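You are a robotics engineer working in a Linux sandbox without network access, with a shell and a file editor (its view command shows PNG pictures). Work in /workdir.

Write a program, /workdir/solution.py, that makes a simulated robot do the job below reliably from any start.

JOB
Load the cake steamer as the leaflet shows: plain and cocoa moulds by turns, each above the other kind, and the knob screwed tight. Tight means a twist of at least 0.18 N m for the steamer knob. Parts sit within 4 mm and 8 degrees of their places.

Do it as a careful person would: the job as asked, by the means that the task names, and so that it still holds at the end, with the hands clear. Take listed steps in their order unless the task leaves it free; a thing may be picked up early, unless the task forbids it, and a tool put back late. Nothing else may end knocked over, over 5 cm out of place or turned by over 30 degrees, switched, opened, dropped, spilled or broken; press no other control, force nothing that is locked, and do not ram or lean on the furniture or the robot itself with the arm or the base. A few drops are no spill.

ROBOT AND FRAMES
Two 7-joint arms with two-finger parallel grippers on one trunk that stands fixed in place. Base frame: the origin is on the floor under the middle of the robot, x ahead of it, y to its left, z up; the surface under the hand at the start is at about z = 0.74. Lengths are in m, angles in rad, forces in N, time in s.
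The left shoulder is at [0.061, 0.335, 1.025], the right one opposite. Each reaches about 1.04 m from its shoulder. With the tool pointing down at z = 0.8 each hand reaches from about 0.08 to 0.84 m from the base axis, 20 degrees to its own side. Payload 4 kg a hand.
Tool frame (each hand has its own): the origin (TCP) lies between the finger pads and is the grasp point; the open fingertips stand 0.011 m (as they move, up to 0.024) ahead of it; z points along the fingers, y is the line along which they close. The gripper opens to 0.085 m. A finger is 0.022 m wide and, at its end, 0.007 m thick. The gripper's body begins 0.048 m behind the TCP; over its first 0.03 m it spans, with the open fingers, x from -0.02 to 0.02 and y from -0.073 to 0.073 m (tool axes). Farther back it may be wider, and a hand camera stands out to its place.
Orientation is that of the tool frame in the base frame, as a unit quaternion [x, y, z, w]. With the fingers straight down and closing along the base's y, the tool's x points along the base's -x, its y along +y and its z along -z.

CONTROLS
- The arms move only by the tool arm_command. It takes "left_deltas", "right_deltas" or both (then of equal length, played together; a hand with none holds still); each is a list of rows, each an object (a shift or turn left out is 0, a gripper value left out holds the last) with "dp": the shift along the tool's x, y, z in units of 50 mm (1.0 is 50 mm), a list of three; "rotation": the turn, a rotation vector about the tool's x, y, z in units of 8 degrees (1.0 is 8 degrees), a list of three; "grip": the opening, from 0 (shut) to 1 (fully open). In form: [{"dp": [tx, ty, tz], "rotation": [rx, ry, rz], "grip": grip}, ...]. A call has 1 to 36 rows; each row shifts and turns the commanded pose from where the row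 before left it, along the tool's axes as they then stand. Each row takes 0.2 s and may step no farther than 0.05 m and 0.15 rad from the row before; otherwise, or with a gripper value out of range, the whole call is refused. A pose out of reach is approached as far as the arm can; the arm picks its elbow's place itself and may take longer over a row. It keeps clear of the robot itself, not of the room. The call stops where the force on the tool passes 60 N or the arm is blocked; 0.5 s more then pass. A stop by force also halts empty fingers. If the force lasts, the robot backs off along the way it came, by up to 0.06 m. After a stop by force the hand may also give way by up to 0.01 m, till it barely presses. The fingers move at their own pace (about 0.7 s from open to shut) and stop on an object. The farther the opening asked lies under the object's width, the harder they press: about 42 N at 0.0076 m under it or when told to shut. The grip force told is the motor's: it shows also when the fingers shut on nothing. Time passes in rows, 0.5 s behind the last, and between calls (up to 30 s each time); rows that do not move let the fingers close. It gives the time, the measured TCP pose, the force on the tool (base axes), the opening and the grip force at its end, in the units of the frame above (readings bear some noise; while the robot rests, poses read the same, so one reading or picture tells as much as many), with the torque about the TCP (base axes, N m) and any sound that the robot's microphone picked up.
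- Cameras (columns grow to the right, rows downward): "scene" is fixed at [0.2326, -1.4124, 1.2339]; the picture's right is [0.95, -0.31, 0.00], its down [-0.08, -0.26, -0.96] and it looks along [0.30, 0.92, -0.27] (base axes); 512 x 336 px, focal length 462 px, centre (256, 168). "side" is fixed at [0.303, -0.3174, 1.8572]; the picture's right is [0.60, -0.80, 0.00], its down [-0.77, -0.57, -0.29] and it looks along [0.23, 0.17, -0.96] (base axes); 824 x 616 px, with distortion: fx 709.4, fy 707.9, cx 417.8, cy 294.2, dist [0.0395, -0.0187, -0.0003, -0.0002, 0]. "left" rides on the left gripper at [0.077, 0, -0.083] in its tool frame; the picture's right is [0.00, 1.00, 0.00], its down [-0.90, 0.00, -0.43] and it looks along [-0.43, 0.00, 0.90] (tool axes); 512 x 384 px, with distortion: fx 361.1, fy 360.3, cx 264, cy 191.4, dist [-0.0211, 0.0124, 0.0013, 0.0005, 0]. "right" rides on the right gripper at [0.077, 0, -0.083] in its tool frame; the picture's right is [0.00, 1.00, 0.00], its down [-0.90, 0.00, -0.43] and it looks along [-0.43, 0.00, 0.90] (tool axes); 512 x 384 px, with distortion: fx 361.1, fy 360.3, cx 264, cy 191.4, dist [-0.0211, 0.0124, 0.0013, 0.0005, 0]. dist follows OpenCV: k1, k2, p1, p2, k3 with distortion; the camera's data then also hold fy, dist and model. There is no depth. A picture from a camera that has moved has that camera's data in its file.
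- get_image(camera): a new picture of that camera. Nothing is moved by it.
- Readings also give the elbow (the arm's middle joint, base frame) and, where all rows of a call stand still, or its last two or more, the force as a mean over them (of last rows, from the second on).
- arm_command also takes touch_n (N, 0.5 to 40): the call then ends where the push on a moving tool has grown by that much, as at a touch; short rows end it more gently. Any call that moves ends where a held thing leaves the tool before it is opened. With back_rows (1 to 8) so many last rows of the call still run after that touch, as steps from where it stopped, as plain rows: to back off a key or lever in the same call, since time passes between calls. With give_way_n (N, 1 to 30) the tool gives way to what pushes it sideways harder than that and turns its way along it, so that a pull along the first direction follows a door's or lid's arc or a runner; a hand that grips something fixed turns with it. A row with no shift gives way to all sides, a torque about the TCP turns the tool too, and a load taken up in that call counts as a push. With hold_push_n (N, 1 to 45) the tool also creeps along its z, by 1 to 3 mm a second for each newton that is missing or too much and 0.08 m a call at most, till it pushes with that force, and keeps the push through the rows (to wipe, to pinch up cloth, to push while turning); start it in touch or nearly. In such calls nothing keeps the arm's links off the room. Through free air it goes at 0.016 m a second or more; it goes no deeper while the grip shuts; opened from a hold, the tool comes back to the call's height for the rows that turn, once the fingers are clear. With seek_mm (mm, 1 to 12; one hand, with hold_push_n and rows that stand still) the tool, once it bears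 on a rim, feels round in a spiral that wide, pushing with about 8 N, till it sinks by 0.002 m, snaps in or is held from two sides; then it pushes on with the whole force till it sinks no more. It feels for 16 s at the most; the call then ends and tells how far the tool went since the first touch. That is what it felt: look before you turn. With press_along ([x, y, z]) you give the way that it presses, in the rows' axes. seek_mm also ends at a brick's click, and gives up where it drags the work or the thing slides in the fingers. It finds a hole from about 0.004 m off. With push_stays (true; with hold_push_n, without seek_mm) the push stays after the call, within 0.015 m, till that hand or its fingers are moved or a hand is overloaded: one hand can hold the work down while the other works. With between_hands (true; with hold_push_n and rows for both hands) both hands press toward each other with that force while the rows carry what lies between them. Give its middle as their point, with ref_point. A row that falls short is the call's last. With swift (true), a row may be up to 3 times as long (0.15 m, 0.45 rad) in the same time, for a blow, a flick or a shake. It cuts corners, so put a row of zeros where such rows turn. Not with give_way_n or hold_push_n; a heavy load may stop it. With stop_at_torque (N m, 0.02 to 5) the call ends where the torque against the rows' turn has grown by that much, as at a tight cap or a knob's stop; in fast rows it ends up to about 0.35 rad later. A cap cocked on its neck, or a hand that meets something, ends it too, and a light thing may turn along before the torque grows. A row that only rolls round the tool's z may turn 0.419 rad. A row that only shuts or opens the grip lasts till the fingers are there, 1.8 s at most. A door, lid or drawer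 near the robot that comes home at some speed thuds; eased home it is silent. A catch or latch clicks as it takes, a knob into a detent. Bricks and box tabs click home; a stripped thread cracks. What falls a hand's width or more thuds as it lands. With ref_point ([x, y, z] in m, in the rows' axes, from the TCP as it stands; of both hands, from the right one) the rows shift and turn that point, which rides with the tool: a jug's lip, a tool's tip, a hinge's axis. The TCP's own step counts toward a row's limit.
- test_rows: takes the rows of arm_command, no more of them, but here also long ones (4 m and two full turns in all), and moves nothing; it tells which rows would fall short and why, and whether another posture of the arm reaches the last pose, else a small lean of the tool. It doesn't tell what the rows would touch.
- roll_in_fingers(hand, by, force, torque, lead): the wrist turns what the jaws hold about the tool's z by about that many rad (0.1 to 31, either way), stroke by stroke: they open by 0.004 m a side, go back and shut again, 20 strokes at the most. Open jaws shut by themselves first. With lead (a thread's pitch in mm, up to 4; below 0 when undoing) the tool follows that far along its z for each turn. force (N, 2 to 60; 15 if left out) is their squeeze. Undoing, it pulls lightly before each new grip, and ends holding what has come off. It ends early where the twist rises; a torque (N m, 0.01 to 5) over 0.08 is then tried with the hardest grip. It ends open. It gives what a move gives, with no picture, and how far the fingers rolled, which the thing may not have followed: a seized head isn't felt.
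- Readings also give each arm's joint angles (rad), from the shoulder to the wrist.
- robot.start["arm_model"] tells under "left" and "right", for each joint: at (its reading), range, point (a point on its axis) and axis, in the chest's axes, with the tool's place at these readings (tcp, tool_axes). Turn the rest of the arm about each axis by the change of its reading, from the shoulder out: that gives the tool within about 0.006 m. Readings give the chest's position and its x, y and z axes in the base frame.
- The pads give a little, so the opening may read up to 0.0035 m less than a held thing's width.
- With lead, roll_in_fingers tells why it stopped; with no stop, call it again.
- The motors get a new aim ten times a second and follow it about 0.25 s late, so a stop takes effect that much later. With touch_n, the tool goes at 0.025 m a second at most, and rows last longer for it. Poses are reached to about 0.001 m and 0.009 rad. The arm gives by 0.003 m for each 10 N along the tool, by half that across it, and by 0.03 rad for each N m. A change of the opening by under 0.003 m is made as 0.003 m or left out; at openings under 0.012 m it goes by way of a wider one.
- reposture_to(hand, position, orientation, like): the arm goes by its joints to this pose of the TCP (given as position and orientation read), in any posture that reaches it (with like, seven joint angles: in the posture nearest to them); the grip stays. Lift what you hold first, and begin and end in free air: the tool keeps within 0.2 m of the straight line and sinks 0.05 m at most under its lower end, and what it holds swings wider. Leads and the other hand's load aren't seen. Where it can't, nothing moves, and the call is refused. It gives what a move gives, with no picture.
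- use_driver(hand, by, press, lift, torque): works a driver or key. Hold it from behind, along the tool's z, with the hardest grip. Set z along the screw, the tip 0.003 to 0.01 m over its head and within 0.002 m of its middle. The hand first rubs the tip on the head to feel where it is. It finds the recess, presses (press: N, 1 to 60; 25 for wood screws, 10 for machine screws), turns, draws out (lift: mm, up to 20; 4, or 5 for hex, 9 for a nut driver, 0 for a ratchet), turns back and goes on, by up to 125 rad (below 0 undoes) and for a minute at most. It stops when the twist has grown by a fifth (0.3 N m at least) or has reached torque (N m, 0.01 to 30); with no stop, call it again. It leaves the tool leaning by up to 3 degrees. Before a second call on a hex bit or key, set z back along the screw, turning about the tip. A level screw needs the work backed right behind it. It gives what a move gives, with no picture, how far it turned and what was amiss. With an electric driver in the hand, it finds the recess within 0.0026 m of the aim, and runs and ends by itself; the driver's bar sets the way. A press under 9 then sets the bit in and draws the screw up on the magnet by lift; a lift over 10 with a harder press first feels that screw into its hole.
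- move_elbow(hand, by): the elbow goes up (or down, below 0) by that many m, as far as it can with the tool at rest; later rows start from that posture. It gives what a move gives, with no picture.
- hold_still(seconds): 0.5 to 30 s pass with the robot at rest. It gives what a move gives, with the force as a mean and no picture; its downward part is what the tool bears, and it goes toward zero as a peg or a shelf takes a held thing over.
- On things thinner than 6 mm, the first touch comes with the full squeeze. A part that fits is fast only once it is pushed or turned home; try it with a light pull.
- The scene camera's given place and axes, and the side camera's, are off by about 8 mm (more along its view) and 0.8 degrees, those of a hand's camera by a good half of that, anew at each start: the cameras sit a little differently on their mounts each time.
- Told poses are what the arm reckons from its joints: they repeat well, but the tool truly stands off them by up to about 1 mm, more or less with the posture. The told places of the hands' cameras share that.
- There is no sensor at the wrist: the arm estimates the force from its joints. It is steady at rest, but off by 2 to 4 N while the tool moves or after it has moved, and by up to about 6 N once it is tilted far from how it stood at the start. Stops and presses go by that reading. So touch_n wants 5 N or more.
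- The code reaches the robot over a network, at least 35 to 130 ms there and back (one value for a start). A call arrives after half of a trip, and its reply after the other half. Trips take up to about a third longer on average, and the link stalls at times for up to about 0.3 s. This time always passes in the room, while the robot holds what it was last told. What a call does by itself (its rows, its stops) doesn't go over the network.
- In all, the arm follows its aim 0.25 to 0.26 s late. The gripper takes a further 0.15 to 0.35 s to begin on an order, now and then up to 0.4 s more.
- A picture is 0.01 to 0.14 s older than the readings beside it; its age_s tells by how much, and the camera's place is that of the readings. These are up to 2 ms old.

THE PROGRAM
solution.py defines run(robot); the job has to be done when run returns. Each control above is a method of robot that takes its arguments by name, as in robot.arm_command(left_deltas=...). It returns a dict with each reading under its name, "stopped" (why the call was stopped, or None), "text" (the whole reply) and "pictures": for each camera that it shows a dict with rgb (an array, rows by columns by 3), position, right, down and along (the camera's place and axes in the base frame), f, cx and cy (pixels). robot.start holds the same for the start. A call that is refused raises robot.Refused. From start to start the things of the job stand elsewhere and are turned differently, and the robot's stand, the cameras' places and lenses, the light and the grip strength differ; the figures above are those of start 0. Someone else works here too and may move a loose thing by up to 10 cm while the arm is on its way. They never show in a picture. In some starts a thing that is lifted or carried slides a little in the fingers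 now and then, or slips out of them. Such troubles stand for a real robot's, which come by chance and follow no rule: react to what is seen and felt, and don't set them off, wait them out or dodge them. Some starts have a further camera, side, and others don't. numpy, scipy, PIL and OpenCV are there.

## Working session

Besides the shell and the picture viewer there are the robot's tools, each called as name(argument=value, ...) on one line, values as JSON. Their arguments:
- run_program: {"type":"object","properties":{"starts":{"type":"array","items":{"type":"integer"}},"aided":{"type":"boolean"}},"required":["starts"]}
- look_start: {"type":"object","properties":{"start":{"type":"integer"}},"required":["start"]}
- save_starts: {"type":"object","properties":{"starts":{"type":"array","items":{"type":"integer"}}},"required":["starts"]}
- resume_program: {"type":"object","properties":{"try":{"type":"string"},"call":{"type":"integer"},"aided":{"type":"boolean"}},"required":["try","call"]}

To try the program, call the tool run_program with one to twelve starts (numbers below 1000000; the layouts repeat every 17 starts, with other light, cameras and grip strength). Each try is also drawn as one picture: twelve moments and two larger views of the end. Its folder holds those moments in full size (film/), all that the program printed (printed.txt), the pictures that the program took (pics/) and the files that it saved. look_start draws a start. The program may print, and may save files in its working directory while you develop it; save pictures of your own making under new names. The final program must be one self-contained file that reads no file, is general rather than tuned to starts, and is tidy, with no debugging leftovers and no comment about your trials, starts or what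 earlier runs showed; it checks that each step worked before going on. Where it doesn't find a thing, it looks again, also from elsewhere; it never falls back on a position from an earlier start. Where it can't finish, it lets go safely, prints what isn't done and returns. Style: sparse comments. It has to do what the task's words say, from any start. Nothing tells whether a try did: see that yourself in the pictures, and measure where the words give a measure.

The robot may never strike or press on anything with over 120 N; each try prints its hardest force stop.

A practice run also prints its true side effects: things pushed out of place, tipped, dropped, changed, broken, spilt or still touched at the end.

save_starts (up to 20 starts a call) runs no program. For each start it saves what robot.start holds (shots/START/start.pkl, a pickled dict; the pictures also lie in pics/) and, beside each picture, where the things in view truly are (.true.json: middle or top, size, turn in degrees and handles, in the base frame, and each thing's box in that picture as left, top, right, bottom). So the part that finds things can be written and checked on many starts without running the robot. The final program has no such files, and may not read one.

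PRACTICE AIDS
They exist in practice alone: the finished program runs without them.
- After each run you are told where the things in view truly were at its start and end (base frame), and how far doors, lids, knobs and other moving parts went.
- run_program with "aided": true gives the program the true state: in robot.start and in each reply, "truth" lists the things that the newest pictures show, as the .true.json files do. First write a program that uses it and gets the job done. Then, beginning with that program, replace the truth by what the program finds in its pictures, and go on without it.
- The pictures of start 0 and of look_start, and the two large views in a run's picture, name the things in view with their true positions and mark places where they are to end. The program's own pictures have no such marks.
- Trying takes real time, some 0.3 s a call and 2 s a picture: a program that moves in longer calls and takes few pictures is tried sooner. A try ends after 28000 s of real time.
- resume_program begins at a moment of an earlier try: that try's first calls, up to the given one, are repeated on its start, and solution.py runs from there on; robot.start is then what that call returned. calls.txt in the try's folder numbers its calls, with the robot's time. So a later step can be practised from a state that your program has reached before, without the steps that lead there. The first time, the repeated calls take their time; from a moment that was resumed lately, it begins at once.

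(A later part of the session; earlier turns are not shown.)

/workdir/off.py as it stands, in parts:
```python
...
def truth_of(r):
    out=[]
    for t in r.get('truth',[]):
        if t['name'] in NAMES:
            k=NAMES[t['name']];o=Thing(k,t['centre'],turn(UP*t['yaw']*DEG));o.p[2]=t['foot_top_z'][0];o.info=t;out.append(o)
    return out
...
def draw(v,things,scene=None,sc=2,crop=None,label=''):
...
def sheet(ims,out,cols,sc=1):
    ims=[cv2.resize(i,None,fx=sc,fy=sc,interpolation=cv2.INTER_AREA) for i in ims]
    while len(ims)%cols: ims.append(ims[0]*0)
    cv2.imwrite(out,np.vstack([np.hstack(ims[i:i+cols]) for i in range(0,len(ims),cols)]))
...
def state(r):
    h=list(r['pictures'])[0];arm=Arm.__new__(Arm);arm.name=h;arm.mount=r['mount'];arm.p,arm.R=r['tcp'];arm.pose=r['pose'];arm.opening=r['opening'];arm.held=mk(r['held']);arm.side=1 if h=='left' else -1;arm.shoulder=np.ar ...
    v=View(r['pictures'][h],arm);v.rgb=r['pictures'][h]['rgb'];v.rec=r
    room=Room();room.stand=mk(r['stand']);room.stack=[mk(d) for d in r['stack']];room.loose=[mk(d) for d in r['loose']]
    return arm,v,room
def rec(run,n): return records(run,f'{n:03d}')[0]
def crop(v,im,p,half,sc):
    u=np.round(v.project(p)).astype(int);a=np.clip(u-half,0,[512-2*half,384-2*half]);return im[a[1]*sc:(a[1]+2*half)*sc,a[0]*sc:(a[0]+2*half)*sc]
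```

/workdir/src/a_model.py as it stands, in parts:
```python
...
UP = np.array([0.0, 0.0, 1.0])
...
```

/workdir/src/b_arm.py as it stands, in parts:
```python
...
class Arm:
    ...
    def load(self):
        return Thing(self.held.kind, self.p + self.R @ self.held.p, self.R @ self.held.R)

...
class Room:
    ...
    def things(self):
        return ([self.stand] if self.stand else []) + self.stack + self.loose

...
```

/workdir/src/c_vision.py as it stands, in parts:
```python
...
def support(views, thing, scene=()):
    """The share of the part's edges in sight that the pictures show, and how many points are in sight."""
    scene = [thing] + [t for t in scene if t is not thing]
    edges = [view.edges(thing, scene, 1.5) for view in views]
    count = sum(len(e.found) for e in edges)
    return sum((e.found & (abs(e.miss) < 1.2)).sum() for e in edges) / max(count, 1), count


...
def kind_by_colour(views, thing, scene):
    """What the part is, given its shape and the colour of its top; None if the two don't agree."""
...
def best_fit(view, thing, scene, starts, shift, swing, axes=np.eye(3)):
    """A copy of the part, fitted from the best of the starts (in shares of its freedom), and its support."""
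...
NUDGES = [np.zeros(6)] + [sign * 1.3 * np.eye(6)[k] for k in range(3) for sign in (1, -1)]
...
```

```bash
cd /workdir; for s in 1 2 3 4 5 6 7 8; do echo "--- $s"; grep -E "TROUBLE|TAKE|SET DOWN|stopped|TEXT|NOT|REFUSED|thread|end,|Error" runs/023_start$s/dev.txt | cut -c1-170; grep turned runs/023_start$s/dev.txt | tail -1 | cut -c1-200; done
```

```text
--- 1
[2 t7 x0] TAKE STOCK
[89 t158 x34] SET DOWN knob [0.614 0.356 0.743]
[93 t169 x35]   stopped: stopped in row 12 (left hand): the force on the tool changed by as much as was asked; the commanded pose now lies on the row's line, as far along
[94 t171 x35]   stopped: stopped in row 3 (left hand): the force on the tool changed by as much as was asked; the commanded pose now lies on the row's line, as far along 
[383 t662 x104]   thread True [(0.9583, 6.0), (0.9578, 3.9), (0.9578, -6.5), (0.9578, -3.7)]
[394 t685 x107] TROUBLE the right hand has no clear way
[394 t685 x107] TAKE STOCK
[400 t692 x109] TROUBLE the right hand has no clear way
[400 t692 x109] TAKE STOCK
[406 t699 x111] TROUBLE the right hand has no clear way
[406 t699 x111] TAKE STOCK
[412 t706 x113] TROUBLE the right hand has no clear way
[412 t706 x113] TAKE STOCK
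[418 t712 x115] TROUBLE the right hand has no clear way
[419 t716 x115] end, real 894 cpu 59
--- 2
[2 t7 x0] TAKE STOCK
[191 t340 x61] TROUBLE the plain is no longer where it was
[191 t340 x61] TAKE STOCK
[377 t651 x114]   stopped: stopped in row 15 (left hand): the force on the tool changed by as much as was asked; the commanded pose now lies on the row's line, as far alo
[378 t653 x114]   stopped: stopped in row 4 (left hand): the force on the tool changed by as much as was asked; the commanded pose now lies on the row's line, as far alon
[383 t659 x116]   stopped: stopped in row 15 (left hand): the force on the tool changed by as much as was asked; the commanded pose now lies on the row's line, as far alo
[384 t661 x116]   stopped: stopped in row 4 (left hand): the force on the tool changed by as much as was asked; the commanded pose now lies on the row's line, as far alon
[385 t662 x116]   stopped: stopped in row 3 (left hand): the force on the tool changed by as much as was asked; the commanded pose now lies on the row's line, as far alon
[417 t720 x122]   thread False [(0.9607, 9.5), (0.9605, 6.0), (0.9637, -0.9), (0.9605, 1.3)]
[428 t734 x124]   thread False [(0.9607, 8.8), (0.9606, 5.1), (0.9633, -1.4), (0.9604, 1.5)]
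[439 t747 x126]   thread False [(0.9605, 8.2), (0.9606, 4.1), (0.9644, -1.9), (0.9606, 1.2)]
[450 t761 x128]   thread False [(0.9605, 9.0), (0.9605, 5.9), (0.9637, -1.4), (0.9605, 0.0)]
[451 t762 x128] TROUBLE the knob does not go into its place
[451 t762 x128] TAKE STOCK
[452 t763 x128] SET DOWN knob [ 0.727 -0.245  0.743]
[520 t869 x150]   thread True [(0.9561, 7.6), (0.9559, 7.1), (0.9559, -5.2), (0.9559, -0.1)]
[621 t1079 x179] end, real 1691 cpu 98
[614 t1064 x178]   turned 6.09 yaw -10.5 stand err [-0.1  0.7  0.1] tilt 0.0/0 yaw -1.5 (np.float64(0.9509), [-3.0, -1.0, 7.0], np.float64(0.66)) [(81.0, [0.624, -0.063, 0.834]), (-116.0, [0.624, -0.0
--- 3
[2 t7 x0] TAKE STOCK
[219 t399 x67]   stopped: stopped in row 4 (right hand): the held thing left the tool; the commanded pose is now the measured one
[219 t399 x67]   NOT HELD 0.0489 0.0
[219 t399 x67] TROUBLE the cocoa slipped out of the fingers
[219 t399 x67] TAKE STOCK
[229 t420 x71] NOT SEATED
[422 t751 x124]   thread True [(0.9595, 6.0), (0.9547, -1.9), (0.9547, -7.1), (0.9547, -3.1)]
[534 t973 x158] end, real 1488 cpu 100
[527 t956 x157]   turned 6.20 yaw -10.6 stand err [0.1 0.9 0.3] tilt 0.0/0 yaw -1.6 (np.float64(0.9513), [1.0, 1.0, 3.0], np.float64(0.4)) [(81.0, [0.651, -0.077, 0.834]), (77.0, [0.651, -0.077, 0.927
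--- 4
[2 t7 x0] TAKE STOCK
[105 t190 x39] TROUBLE the plain is no longer where it was
[105 t190 x39] TAKE STOCK
[409 t716 x120]   thread False [(0.9623, 4.7), (0.9624, 4.7), (0.9657, 0.2), (0.9622, 0.6)]
[420 t730 x122]   thread True [(0.9573, 5.5), (0.9572, 3.5), (0.9573, -5.3), (0.9573, -2.5)]
[522 t945 x151] end, real 1441 cpu 84
[515 t928 x150]   turned 6.09 yaw -5.4 stand err [-1.1  0.   0. ] tilt 0.0/0 yaw -3.4 (np.float64(0.9509), [-0.0, 0.0, 6.0], np.float64(0.43)) [(88.0, [0.67, -0.062, 0.834]), (124.0, [0.67, -0.062, 0.
--- 5
[2 t7 x0] TAKE STOCK
[144 t242 x50] TROUBLE the spacer is no longer where it was
[144 t242 x50] TAKE STOCK
[415 t742 x122]   thread True [(0.9598, 8.7), (0.9599, 8.1), (0.9599, -4.9), (0.9599, -1.3)]
[526 t970 x155] end, real 1462 cpu 103
[519 t953 x154]   turned 6.18 yaw -6.0 stand err [-1.4  0.4  0.3] tilt 0.0/0 yaw -1.0 (np.float64(0.9502), [-0.0, 0.0, 4.0], np.float64(0.27)) [(-95.0, [0.649, -0.001, 0.834]), (107.0, [0.649, -0.001,
--- 6
[2 t6 x0] TAKE STOCK
[104 t177 x39] TROUBLE the plain is no longer where it was
[104 t177 x39] TAKE STOCK
[406 t657 x120]   thread False [(0.9615, 6.2), (0.958, 0.9), (0.9611, -1.3), (0.957, -1.3)]
[417 t670 x122]   thread False [(0.9619, 5.5), (0.9616, 4.9), (0.9653, -2.2), (0.962, -0.5)]
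[428 t684 x124]   thread False [(0.9616, 7.7), (0.9614, 5.6), (0.9657, -1.5), (0.9617, -0.2)]
[439 t697 x126]   thread False [(0.9617, 5.0), (0.9617, 4.0), (0.9662, -2.3), (0.9623, -1.1)]
[440 t698 x126] TROUBLE the knob does not go into its place
[440 t698 x126] TAKE STOCK
[441 t699 x126] SET DOWN knob [ 0.776 -0.253  0.744]
[509 t805 x148]   thread False [(0.9626, 5.8), (0.9625, 4.5), (0.9666, -2.2), (0.9633, -0.4)]
[520 t819 x150]   thread False [(0.9627, 5.5), (0.9627, 4.7), (0.9665, -1.3), (0.9628, -0.1)]
[531 t832 x152]   thread False [(0.9627, 5.7), (0.9626, 3.7), (0.9663, -2.1), (0.9631, 0.1)]
[542 t846 x154]   thread True [(0.9576, 7.6), (0.9576, 7.0), (0.9577, -5.7), (0.9577, -1.8)]
[553 t868 x157] TROUBLE the left hand has no clear way
[553 t868 x157] TAKE STOCK
[561 t887 x159] TROUBLE the left hand has no clear way
[561 t887 x159] TAKE STOCK
[569 t906 x161] TROUBLE the left hand has no clear way
[569 t906 x161] TAKE STOCK
[577 t924 x163] TROUBLE the left hand has no clear way
[577 t924 x163] TAKE STOCK
[585 t944 x165] TROUBLE the left hand has no clear way
[586 t948 x165] end, real 1301 cpu 86
--- 7
[2 t7 x0] TAKE STOCK
[104 t192 x39] TROUBLE the plain is no longer where it was
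[104 t192 x39] TAKE STOCK
[402 t714 x120]   stopped: stopped in row 6 (right hand): the force on the tool changed by as much as was asked; the commanded pose now lies on the row's line, as far alo
[409 t723 x120]   thread True [(0.957, 7.3), (0.957, 5.2), (0.957, -9.5), (0.957, -3.1)]
[512 t954 x149] end, real 1474 cpu 87
[504 t934 x148]   turned 6.09 yaw -11.4 stand err [ 0.2 -0.6  0.5] tilt 0.0/0 yaw 1.6 (np.float64(0.952), [-2.0, -0.0, 2.0], np.float64(0.33)) [(77.0, [0.544, -0.056, 0.834]), (-57.0, [0.544, -0.056, 
--- 8
[2 t11 x0] TAKE STOCK
[351 t622 x100] TROUBLE the knob is no longer where it was
[351 t622 x100] TAKE STOCK
[395 t685 x119] TROUBLE the knob is no longer where it was
[395 t685 x119] TAKE STOCK
[439 t753 x138] TROUBLE the knob is no longer where it was
[439 t753 x138] TAKE STOCK
[483 t813 x157] TROUBLE the knob is no longer where it was
[483 t813 x157] TAKE STOCK
[527 t878 x176] TROUBLE the knob is no longer where it was
[529 t884 x176] end, real 1015 cpu 87
```

```bash
cd /workdir && for s in 2 6 4 3; do echo "--- $s"; sed -n '/== 13/,$p' runs/023_start$s/dev.txt | grep -v turned | grep -E "load|thread|refind|==|stack" | head -19 | cut -c1-135; done; grep turned runs/023_start2/dev.txt | tail -9 | sed 's/np.float64//g' | cut -c1-170
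```

```text
--- 2
[397 t685 x119] == 13 knob right cost 0.02 lean 0 h -130->-130
[400 t691 x120]   refind 0.72 moved [-0.2 -0.2 -0.3] knob err [ 0.5  0.1 -0.7] tilt 0.0/0
[407 t703 x121]   load 0.70/0.59 knob err [-0.3 -0.3 -0.2] tilt 0.3/0 moved [-0.4 -0.1 -0.1] w 0.0313 prior  err [ 0.  -0.1 -0.3] tilt 
[409 t710 x122]   stack 0.83/200 stand err [-0.8  1.1  0.5] tilt 0.0/0 yaw -0.2 | sleeve err [-0.7  1.   0.6] tilt 0.0/0 s=0.75/64
[417 t720 x122]   thread False [(0.9607, 9.5), (0.9605, 6.0), (0.9637, -0.9), (0.9605, 1.3)]
[419 t721 x123]   load 0.75/0.75 knob err [-1.   1.  -1.8] tilt 0.9/0 moved [-1.5 -0.2  1.4] w 0.0313 prior  err [ 0.1  0.1 -0.3] tilt 
[420 t721 x124]   stack 0.80/200 stand err [-0.5  1.3  0.2] tilt 0.0/0 yaw -0.0 | sleeve err [-0.4  1.3  0.3] tilt 0.0/0 s=0.78/64
[428 t734 x124]   thread False [(0.9607, 8.8), (0.9606, 5.1), (0.9633, -1.4), (0.9604, 1.5)]
[430 t735 x125]   load 0.74/0.74 knob err [-0.9  0.5 -1.7] tilt 0.2/0 moved [-0.2 -0.1 -0.1] w 0.0313 prior  err [-0.8  0.4 -1.8] tilt 
[431 t735 x126]   stack 0.82/200 stand err [-0.5  1.2  0.2] tilt 0.0/0 yaw 0.0 | sleeve err [-0.4  1.2  0.3] tilt 0.0/0 s=0.70/64
[439 t747 x126]   thread False [(0.9605, 8.2), (0.9606, 4.1), (0.9644, -1.9), (0.9606, 1.2)]
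[441 t748 x127]   load 0.73/0.70 knob err [-1.   1.4 -1.8] tilt 0.2/0 moved [-0.2  0.1 -0.4] w 0.0313 prior  err [-0.8  1.5 -2.2] tilt 
[442 t748 x128]   stack 0.80/200 stand err [-0.5  1.3  0.2] tilt 0.0/0 yaw 0.0 | sleeve err [-0.4  1.2  0.3] tilt 0.0/0 s=0.72/64
[450 t761 x128]   thread False [(0.9605, 9.0), (0.9605, 5.9), (0.9637, -1.4), (0.9605, 0.0)]
[454 t767 x129]   load 0.90/0.90 knob err [-1.5 -1.9 -1.8] tilt 1.7/0 moved [-0.3  0.1 -0.2] w 0.0313 prior  err [-1.6 -1.8 -2. ] tilt 
[463 t786 x130]   stack 1.00/140 stand err [0.5 0.9 0.9] tilt 0.0/0 yaw 0.6 | sleeve err [0.5 0.8 0.9] tilt 0.0/0 s=0.90/63
[500 t837 x147]   stack 0.96/281 stand err [0.2 0.6 0.2] tilt 0.0/0 yaw 0.5 | sleeve err [0.1 0.5 0.3] tilt 0.0/0 s=0.97/117
[500 t837 x147] == 13 knob right cost 0.02 lean 0 h -50->-50
[503 t841 x148]   refind 0.71 moved [ 0.4 -0.8  0.7] knob err [ 0.6 -0.9 -0.6] tilt 0.0/0
--- 6
[386 t625 x117] == 13 knob right cost 0.04 lean -10 h -130->-130
[389 t630 x118]   refind 0.56 moved [-0.8 -0.5  0.4] knob err [-0.8 -1.  -0.4] tilt 0.0/0
[396 t640 x119]   load 0.72/0.69 knob err [-0.6 -1.  -0.1] tilt 0.3/0 moved [-0.   0.1  0.1] w 0.0312 prior  err [-0.8 -0.9  0. ] tilt 
[398 t647 x120]   stack 0.81/199 stand err [-0.9  0.7  0.3] tilt 0.0/0 yaw -0.6 | sleeve err [-0.6 -0.3  0.3] tilt 0.0/0 s=0.73/62
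[406 t657 x120]   thread False [(0.9615, 6.2), (0.958, 0.9), (0.9611, -1.3), (0.957, -1.3)]
[408 t658 x121]   load 0.65/0.58 knob err [-0.3 -0.1 -0.2] tilt 0.2/0 moved [-0.3  0.1 -0.1] w 0.0307 prior  err [-0.  -0.2 -0.3] tilt 
[409 t658 x122]   stack 0.84/198 stand err [-0.3  0.   0.1] tilt 0.0/0 yaw -0.6 | sleeve err [-1.   0.1  0.1] tilt 0.0/0 s=0.73/62
[417 t670 x122]   thread False [(0.9619, 5.5), (0.9616, 4.9), (0.9653, -2.2), (0.962, -0.5)]
[419 t671 x123]   load 0.67/0.62 knob err [-0.5  0.5 -0.7] tilt 0.1/1 moved [-0.1 -0.  -0. ] w 0.0307 prior  err [-0.4  0.4 -0.7] tilt 
[420 t671 x124]   stack 0.84/199 stand err [-0.3  0.1  0. ] tilt 0.0/0 yaw -0.1 | sleeve err [-1.1  0.1  0. ] tilt 0.0/0 s=0.71/62
[428 t684 x124]   thread False [(0.9616, 7.7), (0.9614, 5.6), (0.9657, -1.5), (0.9617, -0.2)]
[430 t685 x125]   load 0.81/0.81 knob err [-0.9  0.7 -0.2] tilt 3.1/2 moved [-1.   0.1  0.1] w 0.0307 prior  err [-0.5  0.5  0.1] tilt 
[431 t685 x126]   stack 0.85/198 stand err [-0.3  0.   0. ] tilt 0.0/0 yaw -0.5 | sleeve err [-1.   0.1  0. ] tilt 0.0/0 s=0.66/62
[439 t697 x126]   thread False [(0.9617, 5.0), (0.9617, 4.0), (0.9662, -2.3), (0.9623, -1.1)]
[443 t702 x127]   load 0.72/0.69 knob err [-0.3 -0.7 -0.6] tilt 0.3/1 moved [ 0.1 -0.1 -0.5] w 0.0307 prior  err [-0.3 -0.7 -1.1] tilt 
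[452 t722 x128]   stack 0.99/135 stand err [0.8 0.2 1. ] tilt 0.0/0 yaw -1.0 | sleeve err [-0.1  0.2  1. ] tilt 0.0/0 s=0.92/62
[489 t772 x145]   stack 0.96/207 stand err [1.5 0.6 1. ] tilt 0.0/0 yaw -1.0 | sleeve err [0.4 0.7 1.2] tilt 0.0/0 s=0.89/93
[489 t772 x145] == 13 knob right cost 0.06 lean -10 h -130->-130
[492 t779 x146]   refind 0.58 moved [-0.6 -0.1  0.2] knob err [-0.1 -0.4 -0.5] tilt 0.0/0
--- 4
[389 t682 x117] == 13 knob right cost 0.10 lean -20 h -150->-150
[392 t688 x118]   refind 0.57 moved [-1.2 -1.2  0.5] knob err [-0.1 -1.6 -1.2] tilt 0.0/0
[399 t698 x119]   load 0.85/0.85 knob err [-2.6 -2.1 -2.2] tilt 10.8/0 moved [-4.  -0.  -0.2] w 0.0317 prior  err [-0.8 -1.  -1.1] tilt
[401 t706 x120]   stack 0.76/203 stand err [-1.1  0.5  0.1] tilt 0.0/0 yaw -1.9 | sleeve err [-1.1  1.5 -0. ] tilt 0.0/0 s=0.45/64
[409 t716 x120]   thread False [(0.9623, 4.7), (0.9624, 4.7), (0.9657, 0.2), (0.9622, 0.6)]
[411 t717 x121]   load 0.58/0.58 knob err [ 0.2 -1.   4.6] tilt 7.9/10 moved [ 4.1  0.  -1. ] w 0.0317 prior  err [-0.9  0.4  1.7] tilt
[412 t717 x122]   stack 0.69/203 stand err [-1.1  0.4  0.1] tilt 0.0/0 yaw -1.9 | sleeve err [-1.1  1.3  0.2] tilt 0.0/0 s=0.45/64
[420 t730 x122]   thread True [(0.9573, 5.5), (0.9572, 3.5), (0.9573, -5.3), (0.9573, -2.5)]
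[421 t730 x123]   stack 0.74/203 stand err [-1.1  0.6  0.3] tilt 0.0/0 yaw -1.8 | sleeve err [-1.2  1.4  0.6] tilt 0.0/0 s=0.64/50
[427 t741 x124]   stack 0.98/219 stand err [-0.3 -1.8  1.2] tilt 0.0/0 yaw 0.0 | knob err [-0.3 -1.6 -0. ] tilt 0.0/0 s=0.90/58
[429 t742 x125]   stack 0.98/219 stand err [-0.3 -1.7  1.1] tilt 0.0/0 yaw 0.0 | knob err [-0.3 -1.5 -0.1] tilt 0.0/0 s=0.86/58
[521 t940 x151]   stack 0.98/218 stand err [-0.4 -1.5  1.1] tilt 0.0/0 yaw -3.4 | knob err [-0.4 -1.3  1.3] tilt 0.0/0 s=0.98/56
--- 3
[402 t719 x121] == 13 knob right cost 0.05 lean 0 h -20->-20
[405 t724 x122]   refind 0.65 moved [0.3 0.1 0.5] knob err [ 0.4 -0.3 -1.5] tilt 0.0/0
[412 t735 x123]   load 0.61/0.53 knob err [ 1.3 -0.7 -1.1] tilt 0.3/0 moved [-0.7  0.2 -0.1] w 0.0308 prior  err [ 0.5 -0.7 -1.2] tilt 
[414 t741 x124]   stack 0.79/201 stand err [-0.2 -0.3  0.2] tilt 0.0/0 yaw -0.3 | sleeve err [-0.3  0.6  0.3] tilt 0.0/0 s=0.68/65
[422 t751 x124]   thread True [(0.9595, 6.0), (0.9547, -1.9), (0.9547, -7.1), (0.9547, -3.1)]
[423 t751 x125]   stack 0.81/201 stand err [-0.3 -0.1  0.4] tilt 0.0/0 yaw -0.2 | sleeve err [-0.2  0.9  0.5] tilt 0.0/0 s=0.81/47
[430 t765 x126]   stack 0.94/230 stand err [-0.2 -0.8  0.2] tilt 0.0/0 yaw 2.1 | knob err [-0.1 -0.6 -0.8] tilt 0.0/0 s=0.62/61
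[432 t767 x127]   stack 0.94/230 stand err [-0.1 -0.9  0.3] tilt 0.0/0 yaw 2.1 | knob err [-0.1 -0.7 -0.7] tilt 0.0/0 s=0.66/61
[533 t969 x158]   stack 0.94/231 stand err [ 0.3 -0.1 -0. ] tilt 0.0/0 yaw -1.6 | knob err [ 0.3 -0.1  0.1] tilt 0.0/0 s=0.92/60
[598 t1051 x170]   turned 5.91 yaw -10.7 stand err [-0.1  0.7  0.2] tilt 0.0/0 yaw -1.7 ((0.9514), [-2.0, 0.0, 6.0], (0.23)) [(81.0, [0.624, -0.063, 0.834]), (-58.0, [0.6
[600 t1053 x171]   turned 5.93 yaw -10.7 stand err [-0.1  0.7  0.2] tilt 0.0/0 yaw -1.7 ((0.9514), [-2.0, -1.0, 6.0], (0.19)) [(81.0, [0.624, -0.063, 0.834]), (-66.0, [0.
[602 t1054 x172]   turned 5.96 yaw -10.7 stand err [0.  0.6 0.2] tilt 0.0/0 yaw -1.7 ((0.9514), [-3.0, 1.0, 5.0], (0.16)) [(81.0, [0.624, -0.063, 0.834]), (-74.0, [0.624,
[604 t1056 x173]   turned 5.98 yaw -10.6 stand err [-0.   0.7  0.1] tilt 0.0/0 yaw -1.6 ((0.9514), [-3.0, 1.0, 5.0], (0.24)) [(81.0, [0.624, -0.063, 0.834]), (-82.0, [0.6
[606 t1057 x174]   turned 6.00 yaw -10.8 stand err [-0.1  0.6  0.2] tilt 0.0/0 yaw -1.8 ((0.9513), [-1.0, 1.0, 4.0], (0.3)) [(81.0, [0.624, -0.063, 0.834]), (-90.0, [0.62
[608 t1059 x175]   turned 6.02 yaw -10.7 stand err [-0.1  0.7  0.2] tilt 0.0/0 yaw -1.7 ((0.9513), [-1.0, -0.0, 5.0], (0.36)) [(81.0, [0.624, -0.063, 0.834]), (-98.0, [0.
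[610 t1060 x176]   turned 6.04 yaw -10.5 stand err [-0.   0.7  0.2] tilt 0.0/0 yaw -1.5 ((0.9512), [-1.0, -0.0, 7.0], (0.47)) [(81.0, [0.624, -0.063, 0.834]), (-105.0, [0
[612 t1062 x177]   turned 6.07 yaw -10.5 stand err [-0.1  0.7  0.2] tilt 0.0/0 yaw -1.5 ((0.9511), [-3.0, 1.0, 7.0], (0.56)) [(81.0, [0.624, -0.063, 0.834]), (-113.0, [0.
[614 t1064 x178]   turned 6.09 yaw -10.5 stand err [-0.1  0.7  0.1] tilt 0.0/0 yaw -1.5 ((0.9509), [-3.0, -1.0, 7.0], (0.66)) [(81.0, [0.624, -0.063, 0.834]), (-116.0, [0
```

```bash
cd /workdir && cat > t25.py <<'E'
from off import *
ims=[]
for run,n in(('023_start8',100),('023_start8',119),('023_start6',119),('023_start2',121)):
    r=rec(run,n);arm,v,room=state(r)
    k=[t for t in truth_of(r) if t.kind=='knob'][0]
    print(run,n,r['tag'],k.p)
    raw=cv2.resize(v.rgb[...,::-1],None,fx=4,fy=4,interpolation=cv2.INTER_CUBIC)
    if r['tag']=='pick':
        t=[t for t in room.loose if t.kind=='knob'][0];seen=best_fit(v,t,room.things(),NUDGES,0.0012,(0,0,1))[0];print(t.p,seen.p,support([v],seen),kind_by_colour([v],seen,[]));k=seen
    else: k=arm.load()
    ims.append(crop(v,raw,k.p+UP*.009,75,4));ims.append(crop(v,draw(v,[k],sc=4),k.p+UP*.009,75,4))
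sheet(ims,'v.png',4,.7)
E
python3 t25.py
```

```text
023_start8 100 pick [ 0.827 -0.145  0.744]
[ 0.82863129 -0.1442408   0.7419097 ] [ 0.82819488 -0.14447734  0.74192491] (np.float64(0.42028985507246375), 69) knob
023_start8 119 pick [ 0.827 -0.145  0.744]
[ 0.8283493  -0.14468551  0.74230576] [ 0.82821922 -0.14447567  0.74239251] (np.float64(0.4782608695652174), 69) knob
023_start6 119 place [ 0.604 -0.082  0.937]
023_start2 121 place [ 0.624 -0.065  0.937]
```

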